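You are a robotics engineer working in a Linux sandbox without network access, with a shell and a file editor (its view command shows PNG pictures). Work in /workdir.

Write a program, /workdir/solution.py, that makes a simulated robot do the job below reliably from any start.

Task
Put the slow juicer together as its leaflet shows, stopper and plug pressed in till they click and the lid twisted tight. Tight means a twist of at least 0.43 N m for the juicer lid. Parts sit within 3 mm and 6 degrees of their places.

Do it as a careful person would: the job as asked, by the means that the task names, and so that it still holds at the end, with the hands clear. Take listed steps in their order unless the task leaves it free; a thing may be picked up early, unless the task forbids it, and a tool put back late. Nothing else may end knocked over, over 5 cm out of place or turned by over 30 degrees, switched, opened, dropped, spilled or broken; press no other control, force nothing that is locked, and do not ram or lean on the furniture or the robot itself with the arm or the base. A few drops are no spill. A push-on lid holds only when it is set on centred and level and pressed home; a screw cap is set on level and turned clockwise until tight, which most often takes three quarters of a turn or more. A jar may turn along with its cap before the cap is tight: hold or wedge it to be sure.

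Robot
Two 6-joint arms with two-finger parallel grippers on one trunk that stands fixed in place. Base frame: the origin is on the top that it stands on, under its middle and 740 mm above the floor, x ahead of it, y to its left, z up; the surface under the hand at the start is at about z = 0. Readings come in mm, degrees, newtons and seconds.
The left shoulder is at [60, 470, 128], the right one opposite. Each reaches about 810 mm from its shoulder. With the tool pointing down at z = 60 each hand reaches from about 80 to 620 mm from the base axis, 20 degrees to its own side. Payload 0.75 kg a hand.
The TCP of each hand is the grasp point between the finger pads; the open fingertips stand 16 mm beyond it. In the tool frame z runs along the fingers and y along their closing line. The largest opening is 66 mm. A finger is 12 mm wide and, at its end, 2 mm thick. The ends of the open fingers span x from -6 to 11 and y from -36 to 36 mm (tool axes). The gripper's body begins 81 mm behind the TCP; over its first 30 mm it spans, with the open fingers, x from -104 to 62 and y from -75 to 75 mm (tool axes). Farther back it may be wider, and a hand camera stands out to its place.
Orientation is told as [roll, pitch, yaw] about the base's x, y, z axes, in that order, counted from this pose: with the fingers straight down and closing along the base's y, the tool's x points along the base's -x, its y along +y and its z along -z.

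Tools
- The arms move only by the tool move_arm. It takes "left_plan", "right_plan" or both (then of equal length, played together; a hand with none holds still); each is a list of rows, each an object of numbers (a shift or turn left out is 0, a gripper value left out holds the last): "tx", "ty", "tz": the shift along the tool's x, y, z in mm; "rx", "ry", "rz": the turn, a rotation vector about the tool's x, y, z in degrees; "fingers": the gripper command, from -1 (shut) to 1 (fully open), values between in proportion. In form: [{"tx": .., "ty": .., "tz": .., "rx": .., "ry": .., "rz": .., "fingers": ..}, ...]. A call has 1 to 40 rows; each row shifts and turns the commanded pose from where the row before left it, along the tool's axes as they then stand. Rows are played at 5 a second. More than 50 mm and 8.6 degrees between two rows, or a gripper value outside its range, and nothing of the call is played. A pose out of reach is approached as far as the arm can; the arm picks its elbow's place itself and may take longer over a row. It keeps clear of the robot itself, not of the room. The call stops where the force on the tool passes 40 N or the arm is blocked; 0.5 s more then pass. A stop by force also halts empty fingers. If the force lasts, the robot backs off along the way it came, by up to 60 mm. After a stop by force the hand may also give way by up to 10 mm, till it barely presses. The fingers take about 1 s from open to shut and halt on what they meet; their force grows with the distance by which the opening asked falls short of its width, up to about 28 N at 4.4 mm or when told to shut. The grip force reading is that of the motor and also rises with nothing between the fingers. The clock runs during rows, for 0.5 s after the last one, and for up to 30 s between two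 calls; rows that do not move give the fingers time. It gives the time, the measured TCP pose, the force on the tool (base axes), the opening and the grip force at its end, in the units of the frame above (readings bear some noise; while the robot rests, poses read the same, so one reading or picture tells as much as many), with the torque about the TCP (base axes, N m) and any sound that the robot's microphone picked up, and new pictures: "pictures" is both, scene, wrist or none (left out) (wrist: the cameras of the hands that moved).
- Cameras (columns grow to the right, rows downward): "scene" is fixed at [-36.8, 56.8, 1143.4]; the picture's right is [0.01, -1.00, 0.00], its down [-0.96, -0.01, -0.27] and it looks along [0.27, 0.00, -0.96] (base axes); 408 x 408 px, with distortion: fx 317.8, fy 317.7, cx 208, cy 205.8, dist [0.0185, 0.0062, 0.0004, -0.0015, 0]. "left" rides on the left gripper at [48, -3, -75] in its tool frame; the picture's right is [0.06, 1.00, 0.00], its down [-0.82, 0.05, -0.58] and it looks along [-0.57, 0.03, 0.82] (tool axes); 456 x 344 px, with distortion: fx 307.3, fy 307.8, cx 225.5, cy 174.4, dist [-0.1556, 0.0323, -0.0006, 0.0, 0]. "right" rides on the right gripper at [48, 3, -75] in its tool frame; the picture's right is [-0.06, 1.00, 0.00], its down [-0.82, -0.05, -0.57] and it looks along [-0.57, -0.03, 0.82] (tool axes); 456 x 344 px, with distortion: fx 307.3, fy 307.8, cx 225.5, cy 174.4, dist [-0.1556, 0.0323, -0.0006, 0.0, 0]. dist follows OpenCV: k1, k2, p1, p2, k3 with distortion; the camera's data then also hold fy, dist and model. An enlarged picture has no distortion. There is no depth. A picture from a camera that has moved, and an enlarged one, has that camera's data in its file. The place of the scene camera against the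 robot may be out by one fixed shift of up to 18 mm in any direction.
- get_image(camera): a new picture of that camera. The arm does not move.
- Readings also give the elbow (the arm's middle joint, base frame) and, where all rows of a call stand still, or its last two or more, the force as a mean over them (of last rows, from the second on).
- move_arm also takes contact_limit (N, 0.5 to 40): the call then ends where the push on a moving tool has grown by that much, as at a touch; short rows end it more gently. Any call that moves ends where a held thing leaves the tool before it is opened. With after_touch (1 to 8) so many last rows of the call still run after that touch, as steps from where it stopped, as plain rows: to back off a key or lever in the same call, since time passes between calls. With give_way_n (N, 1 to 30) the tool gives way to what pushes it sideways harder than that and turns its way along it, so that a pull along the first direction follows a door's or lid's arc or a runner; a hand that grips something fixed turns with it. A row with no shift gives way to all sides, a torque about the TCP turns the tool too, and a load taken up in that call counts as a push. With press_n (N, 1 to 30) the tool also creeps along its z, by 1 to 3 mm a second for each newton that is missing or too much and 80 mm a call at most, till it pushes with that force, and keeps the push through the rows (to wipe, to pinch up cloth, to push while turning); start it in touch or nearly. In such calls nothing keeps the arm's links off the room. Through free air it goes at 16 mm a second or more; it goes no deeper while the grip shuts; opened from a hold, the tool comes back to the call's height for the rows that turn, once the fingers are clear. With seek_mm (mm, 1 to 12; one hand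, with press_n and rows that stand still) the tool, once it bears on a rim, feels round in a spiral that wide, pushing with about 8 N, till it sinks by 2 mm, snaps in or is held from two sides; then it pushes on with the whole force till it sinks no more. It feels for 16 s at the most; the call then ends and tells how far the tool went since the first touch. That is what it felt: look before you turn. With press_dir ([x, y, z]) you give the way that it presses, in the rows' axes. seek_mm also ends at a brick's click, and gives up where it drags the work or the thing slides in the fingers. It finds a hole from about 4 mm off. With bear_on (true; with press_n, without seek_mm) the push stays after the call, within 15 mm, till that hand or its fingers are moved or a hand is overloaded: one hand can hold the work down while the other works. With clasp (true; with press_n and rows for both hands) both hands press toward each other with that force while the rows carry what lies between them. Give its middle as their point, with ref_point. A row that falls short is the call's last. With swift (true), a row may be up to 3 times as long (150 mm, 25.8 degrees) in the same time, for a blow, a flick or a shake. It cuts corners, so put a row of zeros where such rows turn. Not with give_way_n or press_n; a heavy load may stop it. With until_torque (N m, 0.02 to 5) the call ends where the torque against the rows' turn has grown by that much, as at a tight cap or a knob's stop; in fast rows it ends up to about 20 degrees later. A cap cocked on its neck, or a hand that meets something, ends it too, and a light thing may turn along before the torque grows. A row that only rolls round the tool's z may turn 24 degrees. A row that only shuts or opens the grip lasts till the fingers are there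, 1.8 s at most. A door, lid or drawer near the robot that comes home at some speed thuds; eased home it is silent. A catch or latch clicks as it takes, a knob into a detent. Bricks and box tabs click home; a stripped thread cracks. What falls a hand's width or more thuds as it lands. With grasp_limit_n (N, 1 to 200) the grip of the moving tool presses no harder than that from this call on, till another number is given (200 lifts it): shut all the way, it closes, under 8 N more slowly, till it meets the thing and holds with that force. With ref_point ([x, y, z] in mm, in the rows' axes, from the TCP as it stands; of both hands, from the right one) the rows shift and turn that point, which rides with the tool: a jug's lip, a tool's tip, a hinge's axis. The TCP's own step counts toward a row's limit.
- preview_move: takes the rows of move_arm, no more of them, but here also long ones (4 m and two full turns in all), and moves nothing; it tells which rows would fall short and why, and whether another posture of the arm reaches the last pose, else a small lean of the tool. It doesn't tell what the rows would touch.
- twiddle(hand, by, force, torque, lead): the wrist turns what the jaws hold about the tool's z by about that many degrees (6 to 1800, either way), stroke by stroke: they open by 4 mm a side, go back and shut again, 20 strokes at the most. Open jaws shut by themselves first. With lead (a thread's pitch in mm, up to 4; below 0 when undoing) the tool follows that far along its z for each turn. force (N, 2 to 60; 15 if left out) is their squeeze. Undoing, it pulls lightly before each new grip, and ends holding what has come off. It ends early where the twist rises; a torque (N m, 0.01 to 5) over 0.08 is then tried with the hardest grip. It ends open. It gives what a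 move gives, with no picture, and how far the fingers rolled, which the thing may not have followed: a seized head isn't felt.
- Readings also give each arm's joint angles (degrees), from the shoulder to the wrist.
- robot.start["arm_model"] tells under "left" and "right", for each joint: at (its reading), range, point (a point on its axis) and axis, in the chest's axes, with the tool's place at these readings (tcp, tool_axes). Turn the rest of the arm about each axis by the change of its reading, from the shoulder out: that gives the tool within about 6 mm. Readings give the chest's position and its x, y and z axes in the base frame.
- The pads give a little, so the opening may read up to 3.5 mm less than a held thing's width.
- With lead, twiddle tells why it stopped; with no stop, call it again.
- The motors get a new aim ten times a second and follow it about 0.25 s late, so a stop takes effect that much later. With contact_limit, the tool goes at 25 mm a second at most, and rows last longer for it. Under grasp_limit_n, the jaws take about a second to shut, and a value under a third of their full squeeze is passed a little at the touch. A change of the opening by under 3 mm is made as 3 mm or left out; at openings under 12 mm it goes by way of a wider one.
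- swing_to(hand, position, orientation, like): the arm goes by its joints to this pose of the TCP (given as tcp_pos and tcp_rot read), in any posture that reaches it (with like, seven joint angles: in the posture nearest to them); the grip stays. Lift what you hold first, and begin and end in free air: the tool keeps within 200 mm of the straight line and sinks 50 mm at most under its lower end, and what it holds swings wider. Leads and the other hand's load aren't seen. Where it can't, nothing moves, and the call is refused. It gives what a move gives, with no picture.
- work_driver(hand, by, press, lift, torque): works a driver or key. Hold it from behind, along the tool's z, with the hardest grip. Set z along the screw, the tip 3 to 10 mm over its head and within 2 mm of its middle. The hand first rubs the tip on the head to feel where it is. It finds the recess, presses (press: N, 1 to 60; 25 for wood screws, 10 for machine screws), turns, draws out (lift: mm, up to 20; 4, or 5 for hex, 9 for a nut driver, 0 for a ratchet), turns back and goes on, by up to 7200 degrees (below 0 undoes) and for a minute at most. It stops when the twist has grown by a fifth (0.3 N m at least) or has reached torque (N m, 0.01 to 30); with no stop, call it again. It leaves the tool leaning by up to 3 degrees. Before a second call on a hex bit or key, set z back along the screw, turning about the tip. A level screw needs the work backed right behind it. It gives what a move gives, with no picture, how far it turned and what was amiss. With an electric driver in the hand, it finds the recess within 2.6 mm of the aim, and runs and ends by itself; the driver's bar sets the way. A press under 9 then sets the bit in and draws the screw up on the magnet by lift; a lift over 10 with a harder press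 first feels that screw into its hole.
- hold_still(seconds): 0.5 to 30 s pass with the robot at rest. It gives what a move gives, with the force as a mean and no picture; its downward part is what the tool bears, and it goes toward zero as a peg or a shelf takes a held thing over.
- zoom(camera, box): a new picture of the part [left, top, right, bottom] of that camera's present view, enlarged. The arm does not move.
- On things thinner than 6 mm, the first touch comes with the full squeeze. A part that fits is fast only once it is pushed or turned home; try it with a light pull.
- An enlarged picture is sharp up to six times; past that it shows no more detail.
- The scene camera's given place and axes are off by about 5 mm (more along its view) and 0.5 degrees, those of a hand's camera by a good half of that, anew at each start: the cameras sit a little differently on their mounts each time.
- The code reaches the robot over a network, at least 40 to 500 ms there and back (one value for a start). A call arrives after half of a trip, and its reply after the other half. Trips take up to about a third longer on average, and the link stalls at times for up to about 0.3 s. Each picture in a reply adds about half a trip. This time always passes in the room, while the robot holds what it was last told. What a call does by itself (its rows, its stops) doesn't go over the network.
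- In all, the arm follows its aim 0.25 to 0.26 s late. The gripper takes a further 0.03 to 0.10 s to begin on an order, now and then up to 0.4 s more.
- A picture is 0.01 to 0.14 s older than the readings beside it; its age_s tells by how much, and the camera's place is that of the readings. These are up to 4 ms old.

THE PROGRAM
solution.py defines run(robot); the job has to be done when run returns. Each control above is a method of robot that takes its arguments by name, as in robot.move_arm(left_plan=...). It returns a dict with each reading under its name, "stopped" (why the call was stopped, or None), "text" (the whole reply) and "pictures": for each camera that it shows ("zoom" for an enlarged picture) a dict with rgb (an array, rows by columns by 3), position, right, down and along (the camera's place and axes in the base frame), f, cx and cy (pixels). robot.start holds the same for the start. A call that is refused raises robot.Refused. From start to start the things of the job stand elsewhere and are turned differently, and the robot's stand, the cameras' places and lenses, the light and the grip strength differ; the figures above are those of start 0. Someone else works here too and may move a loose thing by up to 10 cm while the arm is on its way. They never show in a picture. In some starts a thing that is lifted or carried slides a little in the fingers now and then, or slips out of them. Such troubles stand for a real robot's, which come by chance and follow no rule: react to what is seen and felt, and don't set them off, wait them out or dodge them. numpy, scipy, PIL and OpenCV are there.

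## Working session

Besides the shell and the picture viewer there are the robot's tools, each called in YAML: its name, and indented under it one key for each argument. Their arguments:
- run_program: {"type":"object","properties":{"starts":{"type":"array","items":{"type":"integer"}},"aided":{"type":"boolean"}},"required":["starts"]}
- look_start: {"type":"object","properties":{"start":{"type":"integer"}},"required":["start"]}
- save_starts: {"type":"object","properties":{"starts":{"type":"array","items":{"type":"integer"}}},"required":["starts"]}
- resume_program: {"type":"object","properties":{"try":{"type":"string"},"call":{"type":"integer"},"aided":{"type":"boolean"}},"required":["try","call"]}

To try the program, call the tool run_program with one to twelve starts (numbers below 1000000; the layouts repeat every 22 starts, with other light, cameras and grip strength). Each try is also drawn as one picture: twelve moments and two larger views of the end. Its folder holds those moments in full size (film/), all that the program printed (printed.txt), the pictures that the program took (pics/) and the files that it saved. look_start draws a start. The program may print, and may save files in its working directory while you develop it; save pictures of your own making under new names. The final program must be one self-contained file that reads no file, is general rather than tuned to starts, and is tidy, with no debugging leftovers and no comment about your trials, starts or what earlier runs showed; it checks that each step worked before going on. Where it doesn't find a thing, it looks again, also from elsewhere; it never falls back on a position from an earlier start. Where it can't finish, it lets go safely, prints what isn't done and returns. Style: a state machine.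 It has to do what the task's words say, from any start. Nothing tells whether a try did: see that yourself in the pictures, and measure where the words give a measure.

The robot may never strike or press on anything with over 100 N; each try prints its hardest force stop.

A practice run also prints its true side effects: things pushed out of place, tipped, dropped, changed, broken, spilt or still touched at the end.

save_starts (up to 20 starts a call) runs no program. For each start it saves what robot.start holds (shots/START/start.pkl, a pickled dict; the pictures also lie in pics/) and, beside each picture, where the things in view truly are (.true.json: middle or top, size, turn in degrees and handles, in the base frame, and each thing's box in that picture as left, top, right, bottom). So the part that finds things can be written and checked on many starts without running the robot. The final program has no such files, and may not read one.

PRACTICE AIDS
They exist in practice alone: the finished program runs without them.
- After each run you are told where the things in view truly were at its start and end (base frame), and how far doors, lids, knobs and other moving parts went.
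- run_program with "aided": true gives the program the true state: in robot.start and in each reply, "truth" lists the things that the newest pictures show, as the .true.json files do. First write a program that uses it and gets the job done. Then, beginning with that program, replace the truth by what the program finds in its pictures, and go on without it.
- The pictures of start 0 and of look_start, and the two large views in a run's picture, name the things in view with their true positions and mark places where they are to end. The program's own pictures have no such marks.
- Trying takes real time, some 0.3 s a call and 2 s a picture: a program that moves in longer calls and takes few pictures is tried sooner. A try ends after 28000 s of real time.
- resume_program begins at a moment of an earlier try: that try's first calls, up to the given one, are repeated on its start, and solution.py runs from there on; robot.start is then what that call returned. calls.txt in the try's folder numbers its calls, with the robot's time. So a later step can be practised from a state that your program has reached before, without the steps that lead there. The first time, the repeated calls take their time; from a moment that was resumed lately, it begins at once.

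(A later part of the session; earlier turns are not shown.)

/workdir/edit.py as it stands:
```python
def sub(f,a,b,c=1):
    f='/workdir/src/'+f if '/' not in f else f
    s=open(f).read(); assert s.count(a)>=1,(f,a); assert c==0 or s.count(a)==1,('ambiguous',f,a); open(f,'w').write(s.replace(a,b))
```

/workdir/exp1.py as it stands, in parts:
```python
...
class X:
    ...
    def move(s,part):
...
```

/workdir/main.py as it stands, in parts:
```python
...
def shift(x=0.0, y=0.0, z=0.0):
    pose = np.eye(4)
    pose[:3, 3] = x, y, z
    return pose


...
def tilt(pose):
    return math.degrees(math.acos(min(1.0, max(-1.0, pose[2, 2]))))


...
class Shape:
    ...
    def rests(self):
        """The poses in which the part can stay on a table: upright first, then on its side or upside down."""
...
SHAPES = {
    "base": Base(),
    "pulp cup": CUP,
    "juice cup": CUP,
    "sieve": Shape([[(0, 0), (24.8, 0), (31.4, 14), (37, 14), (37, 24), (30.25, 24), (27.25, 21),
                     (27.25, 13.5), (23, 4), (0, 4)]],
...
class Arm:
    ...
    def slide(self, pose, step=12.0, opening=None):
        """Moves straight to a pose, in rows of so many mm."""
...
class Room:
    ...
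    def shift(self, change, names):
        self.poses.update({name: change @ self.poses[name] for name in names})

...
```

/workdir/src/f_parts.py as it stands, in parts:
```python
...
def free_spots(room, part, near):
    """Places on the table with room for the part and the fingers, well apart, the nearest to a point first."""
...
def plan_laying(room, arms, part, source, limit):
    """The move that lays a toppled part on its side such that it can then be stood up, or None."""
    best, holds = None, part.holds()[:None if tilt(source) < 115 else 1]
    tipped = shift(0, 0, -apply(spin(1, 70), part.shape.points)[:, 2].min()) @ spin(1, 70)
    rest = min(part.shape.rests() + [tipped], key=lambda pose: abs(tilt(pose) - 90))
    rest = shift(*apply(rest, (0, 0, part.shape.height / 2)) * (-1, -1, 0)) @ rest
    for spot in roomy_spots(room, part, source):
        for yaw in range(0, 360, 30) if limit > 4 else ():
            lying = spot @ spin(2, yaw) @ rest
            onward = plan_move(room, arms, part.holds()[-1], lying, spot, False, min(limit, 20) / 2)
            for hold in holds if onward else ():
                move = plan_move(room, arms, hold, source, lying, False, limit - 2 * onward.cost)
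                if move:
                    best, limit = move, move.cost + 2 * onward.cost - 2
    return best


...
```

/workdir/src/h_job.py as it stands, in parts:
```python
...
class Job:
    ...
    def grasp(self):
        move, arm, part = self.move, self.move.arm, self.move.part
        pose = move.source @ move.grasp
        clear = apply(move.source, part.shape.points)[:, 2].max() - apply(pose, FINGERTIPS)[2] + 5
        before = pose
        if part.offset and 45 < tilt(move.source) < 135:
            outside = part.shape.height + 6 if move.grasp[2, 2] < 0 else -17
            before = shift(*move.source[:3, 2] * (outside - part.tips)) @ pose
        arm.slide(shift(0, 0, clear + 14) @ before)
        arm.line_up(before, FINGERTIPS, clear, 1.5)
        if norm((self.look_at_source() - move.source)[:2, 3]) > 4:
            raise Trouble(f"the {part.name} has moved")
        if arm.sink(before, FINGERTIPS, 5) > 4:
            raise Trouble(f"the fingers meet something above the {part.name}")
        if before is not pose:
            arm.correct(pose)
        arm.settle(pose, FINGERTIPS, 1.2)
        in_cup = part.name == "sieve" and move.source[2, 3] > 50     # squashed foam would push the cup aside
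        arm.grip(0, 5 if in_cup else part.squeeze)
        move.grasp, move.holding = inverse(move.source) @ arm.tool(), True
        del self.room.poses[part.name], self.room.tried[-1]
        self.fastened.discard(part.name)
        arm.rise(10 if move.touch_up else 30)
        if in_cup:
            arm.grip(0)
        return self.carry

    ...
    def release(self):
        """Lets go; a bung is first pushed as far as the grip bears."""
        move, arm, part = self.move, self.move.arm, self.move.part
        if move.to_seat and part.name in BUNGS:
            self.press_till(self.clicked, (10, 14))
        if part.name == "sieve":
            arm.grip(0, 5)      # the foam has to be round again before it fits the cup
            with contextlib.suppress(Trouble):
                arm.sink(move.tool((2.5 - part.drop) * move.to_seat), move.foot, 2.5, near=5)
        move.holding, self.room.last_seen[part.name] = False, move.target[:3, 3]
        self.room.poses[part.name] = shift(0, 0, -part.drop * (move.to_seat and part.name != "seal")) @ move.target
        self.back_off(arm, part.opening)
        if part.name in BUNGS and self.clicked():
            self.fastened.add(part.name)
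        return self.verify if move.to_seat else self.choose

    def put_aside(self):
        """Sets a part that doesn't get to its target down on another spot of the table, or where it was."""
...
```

```bash
cd /workdir && sed -n 290,335p src/h_job.py; sed -n 1,210p src/f_parts.py
```

```text
            return self.shove
        self.move = move
        move.touch_up = part.name in STANDING_FREE and "drum" in self.room.seated and self.off_seat(part)[0] < 10
        return self.approach

    def shove(self):
        """A part that no arm can take is looked for anew; if it really rests so, it is pushed toward more room."""
        room, part = self.room, self.next_part
        push = self.troubles > 1 and plan_shove(room, self.arms, part)
        if not push:
            room.lose(part.name)
            raise Trouble(f"no arm can take the {part.name}")
        arm, first, last, way = push
        room.tried.append(first)
        room.strayed.add(part.name)
        clear = apply(room.poses[part.name], part.shape.points)[:, 2].max() - apply(first, FINGERTIPS)[2] + 5
        self.park(but=arm)
        self.travel(arm, shift(0, 0, clear + 20) @ first, 0)
        if arm.come_down(first, FINGERTIPS, clear, 1.5) > 5:
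            raise Trouble(f"the fingers meet something beside the {part.name}")
        arm.slide(last, 4)
        room.shift(shift(*way), [part.name])
        room.last_seen[part.name] = room.poses[part.name][:3, 3]
        arm.slide(shift(*clear * UP - 20 * unit(way)) @ last, 8)
        raise Trouble(f"the {part.name} had to be pushed toward more room", self.inspect)

    def approach(self):
        """Takes the hand near the part and has a close look at it."""
        move, arm, part = self.move, self.move.arm, self.move.part
        self.room.tried.append(move.source @ move.grasp)
        self.park(but=arm)
        self.travel(arm, move.source @ move.grasp @ BACK, part.opening)
        move.source = self.room.poses[part.name] = self.look_at_source()
        return self.judge() or self.grasp

    def look_at_source(self):
        """Where the hand's camera now sees the part that is to be taken; where it was, if a neighbour hides it."""
        move, part, picture = self.move, self.move.part, self.move.arm.look()
        points, toppled = apply(move.source, part.shape.points), tilt(move.source) > 45
        on_table = move.source[2, 3] < 5 and not toppled
        if on_table and picture.sees(points, self.room.blockers(part.name)).sum() < 0.4 * picture.sees(points, ()).sum():
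            return move.source
        turn = 8 if toppled else 0.3    # from so near, the drum's spouts hardly show
        spread = (7, 7, 1.5, 0.5, 0.5, turn) if on_table else (3, 3, 2, 3, 3, turn)
        pose = self.locate(picture, part.name, move.source, spread)
        if pose is None:
# ---------------------------------------------------------------- parts and grasps

@dataclass
class Part:
    """Where a part belongs and how the fingers take it."""

    name: str
    parent: str             # what it is seated on
    x: float                # its seat in the parent's frame
    z: float
    entry: float            # how far it is lowered from where it first meets what is there
    offset: float           # from its axis to the middle of what the fingers take
    width: float            # of what the fingers take
    tips: float             # height of the fingertips on it
    squashes: tuple = (1,)  # the shares of its width that the grip may leave it
    squeeze: float = 200
    drop: float = 0.0       # how far above the seat it is let go
    spare: float = 16.0     # by how much the fingers open wider than what they take
    depth: float = 0.0      # how much farther the fingers reach along the tool
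    leans: tuple = None     # the least and most that the tool may lean against the part's axis
    cramped: bool = False   # it stands so badly that grasps are tried in finer steps, and less room has to do

    @property
    def shape(self):
        return SHAPES[self.name]

    @property
    def opening(self):
        return min(66.0, self.width + self.spare)

    @property
    def turns(self):
        return np.arange(0, 360, 5.0 if self.cramped else 15.0)

    def grasp(self, turn, lean, side):
        """The tool's pose in the part's frame; it leans about the closing line."""
        tips = shift(0, side * self.offset, self.tips + 6 * abs(math.sin(math.radians(lean))))
        depth = self.depth + 3 * (abs(lean) > 60)
        return spin(2, turn) @ tips @ spin(1, -lean) @ TOOL_DOWN @ shift(*depth * UP - FINGERTIPS)

    def holds(self):
        """The ways to take the part when it has toppled. The auger would swing if it were held by its pin."""
        other = [replace(self, **{"offset": 0, **OTHER_HOLDS[self.name]})] if self.name in OTHER_HOLDS else []
        return other + [self] * (self.name != "auger")


PARTS = [
    Part("pulp cup", "base", Base.RING_X, Base.TRAY, 5, 34.3, 3, 54),
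    Part("juice cup", "base", -Base.RING_X, Base.TRAY, 5, 34.3, 3, 54),
    Part("sieve", "juice cup", 0, 56, 7, 32.1, 10, 17, (0.63, 0.66, 0.7, 0.75), drop=7),
    Part("drum", "base", 0, Base.DECK, 34, 56.1, 4, 30),
    Part("stopper", "drum", Drum.JUICE_X, 14, 9, 0, 20, 12, (0.93,)),
    Part("plug", "drum", Drum.PULP_X, 14, 9, 0, 28, 12, (0.93,)),
    Part("seal", "base", 0, 110, 10, 0, 24, 1.5, (0.81,), 6, drop=22),
    Part("cage", "base", 0, 110, 45, 45.25, 4.5, 47.5, spare=11),
    Part("strainer", "base", 0, 110, 55, 39.25, 4.5, 59.5),
    Part("auger", "base", 0, 120, 52, 0, 13.5, 58),
    Part("lid", "base", 0, 145.3, 9, 0, 43.4, 69, drop=3, leans=(0, 90)),
    Part("hopper", "base", 0, 225, 12, 45.75, 4.5, 27),
    Part("pusher", "base", 0, 194.3, 66, 0, 24.6, 60),
]
# How else the fingers take a toppled part: across its body, or by its lower end.
OTHER_HOLDS = {"auger": {"width": 50, "tips": 31, "depth": 4}, "pusher": {"width": 34, "tips": 22},
               "stopper": {"tips": 9}, "plug": {"tips": 9}, "strainer": {"width": 58, "tips": 1},
               "sieve": {"width": 56, "tips": 2}, "seal": {"tips": -2.5}, "hopper": {"width": 52, "tips": 0},
               "cage": {"offset": 47.75, "width": 9.5, "tips": -1, "leans": (120, 150)},
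               "lid": {"offset": 58.5, "width": 9, "tips": 9, "leans": (135, 150)}}
BUNGS = ("stopper", "plug")
STANDING_FREE = ("pulp cup", "juice cup", "sieve")
BACK = shift(0, 0, -55)
LEANS = [0] + [side * lean for lean in (10, 20, 30, 40, 50, 60, 75, 90, 105, 120, 135, 150) for side in (1, -1)]


@dataclass
class Move:
    """One carry of a part, to its seat or to a free spot of the table."""

    part: Part
    arm: Arm
    grasp: np.ndarray       # the tool in the part's frame
    source: np.ndarray
    target: np.ndarray
    to_seat: bool
    cost: float
    touch_up: bool = False  # the part stands in its seat under a spout and is only shifted a little
    holding: bool = False
    setbacks: int = 0

    @property
    def entry(self):
        return self.part.entry if self.to_seat and not self.touch_up else 1.0

    @property
    def foot(self):
        """The middle of the part's underside, in the tool frame."""
        return inverse(self.grasp)[:3, 3]

    def tool(self, height=0.0):
        """The tool's pose with the part so far above its target."""
        return shift(0, 0, height) @ self.target @ self.grasp

    def height(self):
        return -self.arm.miss(self.tool(), self.foot)[2]


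def awkwardness(room, arm, part, pose, rise, limit):
    """How ill a tool pose suits the arm, with the ways up and back from it, and how little room the hand has."""
    path = []
    for stop in (pose, shift(0, 0, rise) @ pose, pose @ BACK):
        path.append(arm.reach(stop, 3))
        if path[-1] is None:
            return np.inf
    _, _, elbow, roll, pitch, twist = np.abs(path).T
    on_juicer = pose[2, 3] > Base.DECK
    cost = ((max(0, arm.least_bend - elbow.min()) / (7 if on_juicer else 15)) ** 2 + (max(0, 60 - elbow[0]) / 18) ** 2
            + (roll.max() / 60) ** 2 + (twist.max() / 200) ** 2 + (max(0, twist.max() - 148) / 12) ** 2
            + (max(0, 35 - pitch.min()) / 10) ** 2 + (max(0, pitch.max() - 108) / 7) ** 2)
    if part.name in (*BUNGS, "seal") and on_juicer:
        cost += (max(0, 68 - elbow[0]) / 8) ** 2
    cost += 8 * sum((np.abs(pose - tried) * (60, 60, 60, 1)).max() < 20 for tried in room.tried)
    gap = room.clearance(arm, path, hand_points(part.opening), part.name) if cost < limit else -np.inf
    return cost + 3 * (max(0, 14 - gap) / 10) ** 2 + (2 if part.cramped else 8) * max(0, 1.5 - gap)


def rolled(pose):
    """The pose of a round part turned about its axis till its y axis is level."""
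    return pose @ spin(2, bearing(pose[2, :2]))


def best_turn(room, arm, part, place, grasp, rise, limit=45.0):
    """The cost and pose of the turn about the part's own axis at which a grasp suits this place best."""
    best, lying = (np.inf, place), 45 < tilt(place) < 135
    if lying:
        place = rolled(place)
    for turn in (0,) if part.shape.keyed else (0, 180) if lying else part.turns:
        turned = place @ spin(2, turn)
        cost = awkwardness(room, arm, part, turned @ grasp, rise, min(limit, best[0]))
        if cost < min(limit, best[0]):
            best = cost, turned
    return best


def plan_move(room, arms, part, source, target, to_seat, limit=20.0):
    """The move whose arm and grasp suit both the place where the part is and its target, or None."""
    best, least = None, (tilt(source) + tilt(target)) / 2
    low, high = part.leans or (0, 60 if part.offset or least < 60 else 150)
    for lean, arm, side, turn in itertools.product(LEANS, arms, (1, -1) if part.offset else (1,),
                                                   part.turns if part.shape.keyed else (0,)):
        grasp, cost = part.grasp(turn, lean, side), ((abs(lean) - least) / 20) ** 2
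        if cost >= limit or not low <= abs(lean) <= high:
            continue
        picking, taken = best_turn(room, arm, part, source, grasp, 30, limit - cost)
        if cost + picking < limit:
            rise = part.entry + 22 if to_seat else 28
            putting, put = best_turn(room, arm, part, target, grasp, rise, limit - cost - picking)
            if cost + picking + putting < limit:
                limit = cost + picking + putting
                best = Move(part, arm, grasp, taken, put, to_seat, limit)
    return best


def free_spots(room, part, near):
    """Places on the table with room for the part and the fingers, well apart, the nearest to a point first."""
    spots = table_points((130, -400), (580, 330), 20)
    gaps = np.min([room.gaps(spots + (0, 0, z), part.name, table=False) for z in (8, 45)], axis=0)
    spots = spots[gaps > part.shape.bound + 20]
    while len(spots):
        spot = spots[np.argmin(norm(spots[:, :2] - near[:2]))]
        spots = spots[norm(spots - spot) > 45]
        yield standing(*spot, bearing(room.poses["base"][:, 0]))


def plan(room, arms, part):
    """The part's next move: to its seat, or first to a spot where it stands better for that; None if there is none."""
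    source, seat = room.poses[part.name], shift(0, 0, part.drop) @ room.seat(part)
    toppled = tilt(source) > 45
    best = None if toppled else plan_move(room, arms, part, source, seat, True)
    hold, limit = part.holds()[-1] if toppled else part, best.cost - 6 if best else 36.0
    for spot in itertools.islice(free_spots(room, part, (source + seat)[:3, 3] / 2), 24 * (tilt(source) < 115)):
        if limit < 4:
            break
        onward = plan_move(room, arms, part, spot, seat, True, min(limit, 20))
        move = onward and plan_move(room, arms, hold, source, spot, False, min(limit - onward.cost, 24))
        if move:
            best, limit = move, move.cost + onward.cost - 4
    if toppled:
        best = plan_laying(room, arms, part, source, 2 * best.cost - 12 if best else 40.0) or best
    if toppled and part.shape.bound < 20 and (not best or best.cost > 11):
        best = plan_lifting_out(room, arms, part, source, best.cost - 6 if best else 36.0) or best
    return best


def roomy_spots(room, part, source):
    """Free spots on the part's side of the table, where the hand can lean far."""
    return itertools.islice(free_spots(room, part, np.array([380, -400 if source[1, 3] < 0 else 300])), 10)


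def plan_lifting_out(room, arms, part, source, limit):
    """The move that takes a small toppled part out of a narrow place just as it lies, or None."""
    source, bottom = rolled(source), apply(source, part.shape.points)[:, 2].min()
    place = standing(*apply(source, (0, 0, part.shape.height / 2))[:2], bottom, bearing(source[:, 2]))
    hold = replace(part, tips=3, width=2 * part.shape.bound, spare=9, squashes=(1,))
    for spot in itertools.takewhile(lambda spot: norm((spot - place)[:2, 3]) > 40, roomy_spots(room, part, source)):
        move = plan_move(room, arms, hold, place, spot, False, limit)
        if move:
            lie = inverse(move.source) @ source
            return replace(move, grasp=inverse(lie) @ move.grasp, source=source, target=move.target @ lie)
    return None
```

```bash
cd /workdir && cat exp18.py; cat tmp/t_17.py; cat solution.py; cat tmp/sol_dev.py
```

```text
# lays parts down toppled, then lets the state machine stand them up (practice only)
from dev import *
class J(Dev):
    current=PARTS[0]
    next_part=property(lambda s:s.current)
def drive(job,state,stop):
    while state and not stop(state) and job.troubles<8:
        try: state=state()
        except (Trouble,job.robot.Refused) as t:
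            print(state.__name__,t); job.troubles+=1; state=getattr(t,'remedy',None) or job.recover
    return state
def run(robot):
    import dev; dev.T0=time.time()
    spy=Spy(robot); job=spy.job=J(spy); job.C=np.eye(4); job.until=None; install(job,spy); room=job.room
    drive(job,job.survey,lambda s:s.__name__=='choose')
    k=int(round(room.poses['pusher'][0,3]/10)); B=room.poses['base'][:2,3]
    case=min([((156,-89),0),((359,101),1),((172,87),2),((150,-67),3),((104,69),4)],key=lambda c:norm(room.poses['pusher'][:2,3]-c[0]))[1]
    todo=[[('lid',126,0),('juice cup',87,1)],[('lid',160,0),('plug',90,1)],[('lid',126,0),('auger',77,1)],[('lid',165,0),('pulp cup',87,1)],[('lid',126,0),('stopper',90,1)]][case]
    plan0=main.plan; forced=[0]
    def plan1(room,arms,part):
        if forced[0]: return None
        return plan0(room,arms,part)
    main.plan=plan1; shove0=main.plan_shove
    def shove1(*a):
        p=shove0(*a); forced[0]=0; say('  push',p and (p[0].side,round(180-tilt(p[1])),r1(p[1][:3,3]),r1(p[3]))); return p
    main.plan_shove=shove1
    try:
        for name,angle,force in todo:
            part=job.current=next(p for p in PARTS if p.name==name); job.troubles=0; room.tried=[]; best=None
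            rest=spin(1,angle); rest=shift(*apply(rest,(0,0,part.shape.height/2))*(-1,-1,0))@shift(0,0,6-apply(rest,part.shape.points)[:,2].min())@rest
            hold=replace(part,leans=(0,90)) if name=='lid' else part
            for spot in itertools.islice(free_spots(room,part,room.poses[name][:3,3]),3):
                for yaw in range(0,360,30):
                    best=plan_move(room,job.arms,hold,room.poses[name],spot@spin(2,yaw)@rest,False,best.cost if best else 40) or best
            say('#### SLIP',name,'row 0 hand [0 0 %d]'%angle,best and best.cost)
            if not best: continue
            job.move=best; drive(job,job.approach,lambda s:s.__name__=='choose')
            job.move.arm.rise(40); room.poses.pop(name,None); job.troubles=2; forced[0]=force
            drive(job,job.survey,lambda s:s.__name__=='grasp' and job.move.to_seat)
            say('#### DONE',job.troubles,tr(spy,name))
    finally:
        spy.get_image(camera='scene'); say('END t %.0f real %.0f calls %d'%(spy.t,time.time()-dev.T0,spy.n))
import sys; sys.path.insert(0,'/workdir')
from t_plan import *
for s in map(int,sys.argv[1:]):
    job=layout(s); out=[]
    if job.missing: print(s,'missing',job.missing)
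    for k,part in enumerate(PARTS):
        if part.name not in job.room.poses: continue
        for _ in range(3):
            m=plan(job.room,job.arms,part)
            if not m or m.cost>11: t0=time.time(); m=plan(job.room,job.arms,replace(part,cramped=True)); out.append('CRAMPED %.0fs gap %.1f'%(time.time()-t0,m and job.room.clearance(m.arm,[m.arm.reach(m.source@m.grasp)],hand_points(part.opening),part.name) or -99))
            if not m: out.append(part.name+' NONE'); break
            js=[m.arm.reach(p) for p in(m.source@m.grasp,m.tool(),m.tool(m.entry+22))]
            if min(j[2] for j in js)<42 or m.cost>7 or not m.to_seat: out.append('%s %s%.0f c%.0f %s elbow %s'%(part.name,m.arm.side[0],180-tilt(m.grasp),m.cost,'' if m.to_seat else 'RELAY','/'.join('%.0f'%j[2] for j in js)))
            if m.to_seat: break
            job.room.poses[part.name]=m.target
        job.room.poses[part.name]=job.room.seat(part); job.room.seated.add(part.name)
    print(s,job.room.poses['base'][:2,3],job.room.leaflet[:2,3],' | '.join(out))
import sys; sys.path.insert(0,'/workdir')
from exp18 import run
import sys; sys.path.insert(0,'/workdir')
from dev import run
```

```bash
cd /workdir && cp main.py solution.py && grep -n "def rests" -A28 src/b_shapes.py; grep -n '"lid"' -B1 -A6 src/b_shapes.py; python -c "
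from main import *
for n,s in SHAPES.items():
    try: print(n,[round(tilt(r)) for r in s.rests()], s.height)
    except Exception as e: print(n,e)
"; cat t_top.py | head -40
```

```text
49:    def rests(self):
50-        """The poses in which the part can stay on a table: upright first, then on its side or upside down."""
51-        rows, columns = np.nonzero(self.body)
52-        middle = np.array([0, np.average(rows - 2, weights=columns) * self.GRID])
53-        hull = cv2.convexHull(np.r_[self.corners, self.corners * np.float32((-1, 1))])[:, 0].astype(float)
54-        poses = [np.eye(4)]
55-        for first, last in zip(hull, np.roll(hull, -1, 0)):
56-            along = unit(last - first)
57-            outward = np.array([along[1], -along[0]])
58-            if (not self.keyed and outward[0] >= 0 and outward[1] > -0.99 and norm(last - first) > 6
59-                    and (middle - first) @ along > -2 and (last - middle) @ along > -2):
60-                poses.append(shift(0, 0, outward @ first) @ spin(1, 90 + bearing(outward)))
61-        return poses
62-
63-    @staticmethod
64-    def spread_over_faces(sections, count=160):
65-        """Points spread evenly over the surface, where its colour is read."""
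66-        spots = np.concatenate([np.linspace(a, b, 2 + int(2 * math.dist(a, b)))[1:-1]
67-                                for section in sections
68-                                for a, b in zip(section, section[1:] + section[:1])])
69-        area = np.cumsum(spots[:, 0])
70-        radius, z = spots[np.searchsorted(area, (np.arange(count) + 0.5) / count * area[-1])].T
71-        angle = 2.39996 * np.arange(count)
72-        return np.c_[radius * np.cos(angle), radius * np.sin(angle), z]
73-
74-    def look_up(self, table, points):
75-        rows, columns = table.shape
76-        row = np.clip(points[..., 2] / self.GRID + 2.5, 0, rows - 1).astype(int)
77-        radius = np.hypot(points[..., 0], points[..., 1])
189-                   [(6.75, 68), (6.75, 56), (24, 46), (19, 0), (6, 0)], ribs=[(29.7, 46)]),
190:    "lid": Shape([[(58.7, 0), (63.5, 0), (63.5, 10), (62.5, 10), (62.5, 36), (21.7, 36), (21.7, 91.5), (18, 91.5),
191-                   (18, 31.5), (54, 31.5), (54, 10), (58.7, 10)]],
192-                 [(62.6, 36), (62.6, 10), (63.4, 0), (21.7, 91.2), (18, 91.2), (21.7, 36), (18, 36)], clear=True),
193-    "hopper": Shape([[(22.5, 0), (26, 0), (26, 12), (48, 24), (48, 35), (43.5, 35), (43.5, 25), (17.7, 15),
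194-                      (17.7, 12), (22.5, 12)]],
195-                    [(48, 35), (43.5, 35), (48, 24), (43.5, 25), (17.7, 15)]),
196-    "pusher": Shape([[(0, 0), (16.8, 0), (16.8, 46), (22, 46), (22, 50), (12, 50), (12.3, 77), (10, 80), (0, 80)]],
--
203-    "plug": (0.21, -1.18, 0.09), "seal": (0.62, -0.78, -0.26), "cage": (-0.76, -0.09, -0.20),
204:    "strainer": (0.08, -0.07, -1.02), "auger": (0.48, -0.42, -0.47), "lid": (0.01, -0.06, 0.11),
205-    "hopper": (0.06, -0.07, 0.56), "pusher": (0.24, -0.11, -0.76), "leaflet": (0.08, -0.08, 0.35),
206-    "spouts": (0.01, 0.05, -0.75),
207-}
208-
209-
210-class Fingers:
base [0] 138.0
pulp cup [0, 180, 88] 70.0
juice cup [0, 180, 88] 70.0
sieve [0, 180, 90] 24.0
drum [0] 50.0
spouts [0] 50.0
stopper [0, 180, 70, 90] 22.0
plug [0, 180, 70, 90] 22.0
seal [0, 180, 90] 9.0
cage [0, 96, 180] 55.0
strainer [0, 180, 77] 65.0
auger [0, 135, 180, 77] 69.0
lid [0, 92, 126, 180] 91.5
hopper [0, 180] 35.0
pusher [0, 180, 84] 80.0
# offline: toppled parts; does the planner get them to the seat
from t_plan import *
def dropped(job,part,rest,rng):
    room=job.room; P=room.poses[part.name]; S=room.seat(part)
    for _ in range(500):
        c=P[:3,3]+rng.uniform(0,.5)*(S-P)[:3,3]+rng.normal(size=3)*(110 if 'cup' in part.name else 45)
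        Q=standing(c[0],c[1],0,rng.uniform(0,360))@shift(*apply(rest,(0,0,part.shape.height/2))*(-1,-1,0))@rest
        pts=apply(Q,part.shape.points); g=room.gaps(pts,part.name,table=False).min()
        if g>2 and c[0]>0: return Q,g
    return P,99
if __name__=='__main__':
  rng=np.random.default_rng(int(sys.argv[1])); t00=time.time()
  cases=[(k,r) for k,p in enumerate(PARTS) for r in p.shape.rests()[1:] if k and (len(sys.argv)<4 or p.name in sys.argv[3:]) and not(k==1 and tilt(r)>170)]
  while time.time()-t00<float(sys.argv[2]):
   for i in rng.permutation(len(cases)):
    k,rest=cases[i]; s=rng.integers(19); job=layout(s); part=PARTS[k]
    if job.missing or time.time()-t00>float(sys.argv[2]): continue
    stage(job,k); Q,g=dropped(job,part,rest,rng); job.room.poses[part.name]=Q; t0=time.time(); out=''
    for _ in range(5):
        m=plan(job.room,job.arms,part)
        if not m or m.cost>11: out+=' C' if m else ' CC'; m=plan(job.room,job.arms,replace(part,cramped=True)) or m
        if not m:
            t1=time.time(); p=plan_shove(job.room,job.arms,part); out+=' SHOVE(%.0fs)'%(time.time()-t1)
            if not p: out+=' NONE'; break
            out+=str(p[3][:2].round()); job.room.shift(shift(*p[3]),[part.name]); continue
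        out+=' %s%.0f/%.0f->%s'%(m.arm.side[0],180-tilt(m.grasp),m.cost,'seat' if m.to_seat else '%.0f'%tilt(m.target))
        if m.to_seat: break
        job.room.poses[part.name]=m.target
    print(part.name,'%03.0f'%tilt(rest),s,Q[:2,3].round(),'g%.0f'%g,out,'%.0fs'%(time.time()-t0),flush=True)
```

```bash
cd /workdir && cp -r src tmp/src_before_lid && cat > tmp/e_lid.py <<'EOF'
import sys; sys.path.insert(0,'/workdir')
from edit import sub
sub('f_parts.py','''    cramped: bool = False ''','''    lying: float = 90.0     # about how far it is tilted when it rests on its side
    cramped: bool = False ''')
sub('f_parts.py','drop=3, leans=(0, 90)),','drop=3, leans=(0, 90), lying=126),')
sub('f_parts.py','''    for spot in itertools.islice(free_spots(room, part, (source + seat)[:3, 3] / 2), 24 * (tilt(source) < 115)):
        if limit < 4:''','''    for spot in itertools.islice(free_spots(room, part, (source + seat)[:3, 3] / 2), 24):
        if limit < 4 or part.upturned(source):''')
sub('f_parts.py','part.holds()[:None if tilt(source) < 115 else 1]','part.holds()[:1 if part.upturned(source) else None]')
sub('f_parts.py','abs(tilt(pose) - 90))','abs(tilt(pose) - part.lying))')
sub('f_parts.py','''    def holds(self):''','''    def upturned(self, pose):
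        return tilt(pose) > self.lying + 25

    def holds(self):''')
sub('h_job.py','''        arm.slide(shift(0, 0, clear + 14) @ before)''','''        elif not part.offset and part.lying > 90 and tilt(move.source) > 90:
            before = pose @ shift(0, 0, -25)    # its rim overhangs what the fingers take
        arm.slide(shift(0, 0, clear + 14) @ before)''')
sub('h_job.py','''            self.fastened.add(part.name)
        return self.verify if move.to_seat else self.choose''','''            self.fastened.add(part.name)
        if tilt(move.target) > 45:
            self.room.strayed.add(part.name)
        return self.verify if move.to_seat else self.choose''')
EOF
python tmp/e_lid.py && ./build.sh && python lint.py; ls runs | tail -12; (timeout 200 python t_top.py 1 110 lid > tmp/o1.txt & timeout 200 python t_top.py 2 110 lid > tmp/o2.txt; wait); sort tmp/o1.txt tmp/o2.txt | cut -c1-150
```

```text
unused local arc in __init__
unused local x in __init__
unused local random in route
unused globals set()
unused attrs {'remedy'}
long []
052_start34
052_start35
052_start36
052_start38
052_start39
052_start40
052_start46
053_start34
053_start35
053_start36
053_start38
053_start46
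lid 092 0 [294. 283.] g88  l60/3->0 l30/3->seat 0s
lid 092 0 [300. 319.] g72  l50/1->0 l30/3->seat 0s
lid 092 0 [360. 223.] g61  l50/2->0 l30/3->seat 0s
lid 092 1 [320. 249.] g55  l60/6->0 l30/3->seat 3s
lid 092 13 [291. 272.] g82  l40/1->0 r30/2->seat 0s
lid 092 14 [257.  80.] g4  l40/1->0 r10/0->seat 0s
lid 092 14 [277. 164.] g58  l50/3->0 r10/0->seat 0s
lid 092 14 [288. 163.] g38  l50/4->0 r10/0->seat 0s
lid 092 14 [396. 136.] g8  l50/2->0 l40/6->seat 0s
lid 092 15 [213. 215.] g58  l40/1->0 l30/3->seat 0s
lid 092 15 [398. 165.] g20  l60/4->0 l30/3->seat 0s
lid 092 16 [216. 339.] g64  l50/1->0 l30/3->seat 0s
lid 092 16 [221. 141.] g11  l50/2->0 r10/0->seat 0s
lid 092 17 [337. 226.] g122  r40/1->0 r30/4->seat 0s
lid 092 17 [402. 203.] g116  l60/2->0 r40/4->seat 0s
lid 092 18 [392. 298.] g104  l40/1->0 l40/5->seat 0s
lid 092 2 [343. 212.] g42  l75/5->0 l40/5->seat 3s
lid 092 3 [141. 163.] g57  l60/3->0 r20/1->seat 0s
lid 092 4 [185. 141.] g3  l135/3->126 l90/5->0 l30/3->seat 6s
lid 092 4 [203. 249.] g56  l60/1->0 l30/3->seat 0s
lid 092 5 [222. 197.] g39  l50/1->0 l30/3->seat 0s
lid 092 5 [301. 239.] g30  l90/11->0 l30/3->seat 6s
lid 092 6 [149. 240.] g102  l50/1->0 r10/0->seat 0s
lid 092 6 [150. 111.] g30  l60/4->0 r10/0->seat 0s
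lid 092 7 [359. 207.] g25  l75/4->0 l30/3->seat 0s
lid 092 8 [106. 162.] g82  l50/1->0 r20/1->seat 0s
lid 092 8 [198. 182.] g38  l90/7->0 r20/1->seat 3s
lid 092 8 [203. 134.] g8  l75/9->0 r20/1->seat 4s
lid 092 8 [264. 223.] g53  l50/1->0 l30/3->seat 0s
lid 126 0 [318. 226.] g36  l135/0->126 l90/4->0 l30/3->seat 5s
lid 126 1 [256. 203.] g55  l90/6->0 l30/3->seat 2s
lid 126 1 [288. 173.] g25  l90/9->0 l30/3->seat 3s
lid 126 11 [159. 274.] g80  l135/0->126 l90/5->0 l30/3->seat 4s
lid 126 12 [189. 160.] g7  l135/0->126 l90/4->0 l30/3->seat 5s
lid 126 12 [216. 317.] g61  l60/5->0 l30/3->seat 2s
lid 126 13 [237. 337.] g36  l90/4->0 r30/2->seat 0s
lid 126 13 [268. 128.] g10  l60/6->0 r0/0->seat 0s
lid 126 13 [279. 277.] g86  l135/0->126 l90/4->0 r30/2->seat 5s
lid 126 14 [278. 134.] g22  l60/8->0 r10/0->seat 3s
lid 126 14 [350. 160.] g10  l135/0->126 l90/4->0 l40/6->seat 8s
lid 126 15 [258. 166.] g13  l90/5->0 l30/3->seat 0s
lid 126 15 [294. 224.] g45  l135/0->126 l90/6->0 l30/3->seat 6s
lid 126 15 [300. 162.] g15  l60/5->0 l30/3->seat 2s
lid 126 18 [306. 209.] g37  l135/0->126 l90/4->0 r10/0->seat 7s
lid 126 18 [430. 140.] g7  l135/1->126 l90/4->0 r10/0->seat 7s
lid 126 2 [352. 323.] g79  l135/0->126 l90/4->0 r30/2->seat 6s
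lid 126 5 [168. 248.] g75  l60/5->0 l30/3->seat 0s
lid 126 5 [210. 193.] g22  l60/5->0 l30/3->seat 0s
lid 126 5 [316. 239.] g56  l60/7->0 l30/3->seat 3s
lid 126 6 [245. 170.] g21  l90/6->0 r10/0->seat 0s
lid 126 6 [273. 173.] g23  l90/6->0 r10/0->seat 0s
lid 126 7 [293. 231.] g49  l90/5->0 l30/3->seat 0s
lid 126 8 [ 73. 136.] g68  l90/5->0 r20/1->seat 0s
lid 126 8 [107. 180.] g95  l90/5->0 r20/1->seat 0s
lid 126 8 [130. 109.] g2  l135/0->126 l90/4->0 l30/3->seat 4s
lid 126 8 [133. 140.] g64  l90/5->0 r20/1->seat 0s
lid 126 8 [155. 121.] g17  l135/0->126 l90/4->0 l30/3->seat 4s
lid 126 8 [157. 131.] g22  l135/0->126 l90/4->0 l30/3->seat 5s
lid 126 9 [377. 235.] g26  l135/0->126 l60/6->0 r20/1->seat 7s
lid 180 0 [205. 170.] g43  l150/0->126 l90/4->0 l30/3->seat 2s
lid 180 0 [269. 255.] g93  l150/0->126 l90/4->0 l30/3->seat 2s
lid 180 1 [245. 156.] g9  l150/1->126 l60/4->0 l30/3->seat 3s
lid 180 1 [276. 216.] g60  l150/1->126 l60/4->0 l30/3->seat 3s
lid 180 10 [179. 189.] g59  l150/0->126 l90/4->0 l30/3->seat 2s
lid 180 10 [207. 250.] g93  l150/0->126 l90/4->0 l30/3->seat 2s
lid 180 11 [117. 144.] g31  l150/0->126 l90/5->0 l30/3->seat 3s
lid 180 14 [277. 191.] g63  l150/0->126 l90/4->0 l40/6->seat 5s
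lid 180 15 [290. 350.] g32  l150/0->126 l90/6->0 l30/3->seat 5s
lid 180 15 [314. 247.] g85  l150/0->126 l90/6->0 l30/3->seat 4s
lid 180 16 [295. 201.] g27  l150/0->126 l90/6->0 l30/3->seat 4s
lid 180 17 [249. 197.] g113  l150/0->126 l90/4->0 r40/4->seat 4s
lid 180 17 [287. 156.] g73  l150/1->126 l90/4->0 r40/4->seat 5s
lid 180 18 [286. 214.] g64  l150/0->126 l90/4->0 r10/0->seat 4s
lid 180 2 [246. 179.] g48  l150/0->126 l90/4->0 r30/2->seat 3s
lid 180 2 [356. 215.] g54  l150/0->126 l90/4->0 r30/2->seat 3s
lid 180 3 [166.  90.] g10  l150/1->126 l90/4->0 l30/3->seat 3s
lid 180 3 [208. 149.] g34  l150/0->126 l90/4->0 l30/3->seat 2s
lid 180 4 [199. 234.] g75  l150/0->126 l90/5->0 l30/3->seat 2s
lid 180 5 [187. 300.] g64  l150/0->126 l60/5->0 l30/2->seat 4s
lid 180 5 [220. 277.] g93  l150/0->126 l60/5->0 l30/2->seat 3s
lid 180 6 [200.  84.] g22  l150/0->126 l90/5->0 l30/3->seat 2s
lid 180 7 [381. 289.] g90  l150/0->126 l90/6->0 l30/3->seat 5s
lid 180 9 [345. 308.] g66  l150/0->126 l90/6->0 r20/1->seat 3s
lid 180 9 [347. 331.] g49  l150/0->126 l90/6->0 r20/1->seat 3s
lid 180 9 [356. 252.] g18  l150/0->126 l90/6->0 r20/1->seat 3s
lid 180 9 [394. 259.] g46  l150/0->126 l90/6->0 r20/1->seat 3s
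lid 180 9 [405. 166.] g8  l150/1->126 l60/6->0 r20/1->seat 3s
lid 180 9 [417. 255.] g59  l150/0->126 l90/6->0 r20/1->seat 3s
lid 180 9 [443. 283.] g96  l150/0->126 l90/6->0 r20/1->seat 3s
```

```bash
cd /workdir && cmp main.py solution.py; grep -n "lying" src/*.py | head -20; for d in runs/053_*; do echo $d; grep -h "#### " $d/log.txt $d/printed.txt 2>/dev/null | head -4; done
```

```text
main.py solution.py differ: byte 48042, line 976
src/f_parts.py:21:    lying: float = 90.0     # about how far it is tilted when it rests on its side
src/f_parts.py:43:        return tilt(pose) > self.lying + 25
src/f_parts.py:62:    Part("lid", "base", 0, 145.3, 9, 0, 43.4, 69, drop=3, leans=(0, 90), lying=126),
src/f_parts.py:136:    best, lying = (np.inf, place), 45 < tilt(place) < 135
src/f_parts.py:137:    if lying:
src/f_parts.py:139:    for turn in (0,) if part.shape.keyed else (0, 180) if lying else part.turns:
src/f_parts.py:219:    rest = min(part.shape.rests() + [tipped], key=lambda pose: abs(tilt(pose) - part.lying))
src/f_parts.py:223:            lying = spot @ spin(2, yaw) @ rest
src/f_parts.py:224:            onward = plan_move(room, arms, part.holds()[-1], lying, spot, False, min(limit, 20) / 2)
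src/f_parts.py:226:                move = plan_move(room, arms, hold, source, lying, False, limit - 2 * onward.cost)
src/h_job.py:349:        elif not part.offset and part.lying > 90 and tilt(move.source) > 90:
runs/053_start34
#### SLIP lid row 0 hand [0 0 126] 1.541201943811652
#### DONE 8 T[370.0 293.0] z-44 tilt 127 yaw -160
#### SLIP juice cup row 0 hand [0 0 87] 0.8591654008195679
#### DONE 3 T[306.0 -383.0] z0 tilt 0 yaw 47
runs/053_start35
#### SLIP lid row 0 hand [0 0 160] None
#### SLIP plug row 0 hand [0 0 90] 2.3232443866646406
#### DONE 3 T[429.0 104.0] z0 tilt 0 yaw -4
runs/053_start36
#### SLIP lid row 0 hand [0 0 126] 1.8063333235104562
#### DONE 8 T[140.0 303.0] z-52 tilt 126 yaw -81
#### SLIP auger row 0 hand [0 0 77] 0.6419312410231702
#### DONE 3 T[192.0 -261.0] z0 tilt 0 yaw 131
runs/053_start38
#### SLIP lid row 0 hand [0 0 165] None
#### SLIP pulp cup row 0 hand [0 0 87] 1.2529283258721353
#### DONE 3 T[164.0 113.0] z0 tilt 0 yaw -115
runs/053_start46
#### SLIP lid row 0 hand [0 0 126] 1.9516180002098316
#### DONE 8 T[397.0 183.0] z-46 tilt 126 yaw 79
#### SLIP stopper row 0 hand [0 0 90] None
```

```bash
cd /workdir && timeout 120 python tmp/t_17.py 0 2 17 | cut -c1-260; cp main.py solution.py; python -c "import ast;ast.parse(open('solution.py').read())"; head -30 solution.py; grep -n "open(\|pickle\|TODO\|debug\|run 0\|start 0" solution.py; nproc; free -m
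```

```text
0 [320. -70.] [634. -70.] 
2 [370. -70.] [ 684. -120.] CRAMPED 31s gap 3.6 | seal l50 c14  elbow 53/81/78
17 [ 356. -147.] [ 684. -120.] drum l40 c5  elbow 87/53/41 | lid l50 c7  elbow 99/50/42 | pusher r10 c1  elbow 114/70/39
"""Assembles the slow juicer in the order of its leaflet.

The scene camera finds the parts, the hand cameras calibrate both arms on the
juicer's base, and a state machine then picks, seats and checks one part after
the other. Lengths are in mm and angles in degrees; a pose is a 4x4 matrix.
"""
import contextlib
import functools
import itertools
import math
from dataclasses import dataclass, replace

import cv2
import numpy as np
from scipy.optimize import least_squares
from scipy.spatial import Delaunay
from scipy.spatial.transform import Rotation

# ---------------------------------------------------------------- poses

UP = np.array([0.0, 0.0, 1.0])
TOOL_DOWN = np.diag([-1.0, 1.0, -1.0, 1.0])


def shift(x=0.0, y=0.0, z=0.0):
    pose = np.eye(4)
    pose[:3, 3] = x, y, z
    return pose


2
               total        used        free      shared  buff/cache   available
Mem:            3984         396        3463          13         391        3587
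Swap:              0           0           0
```

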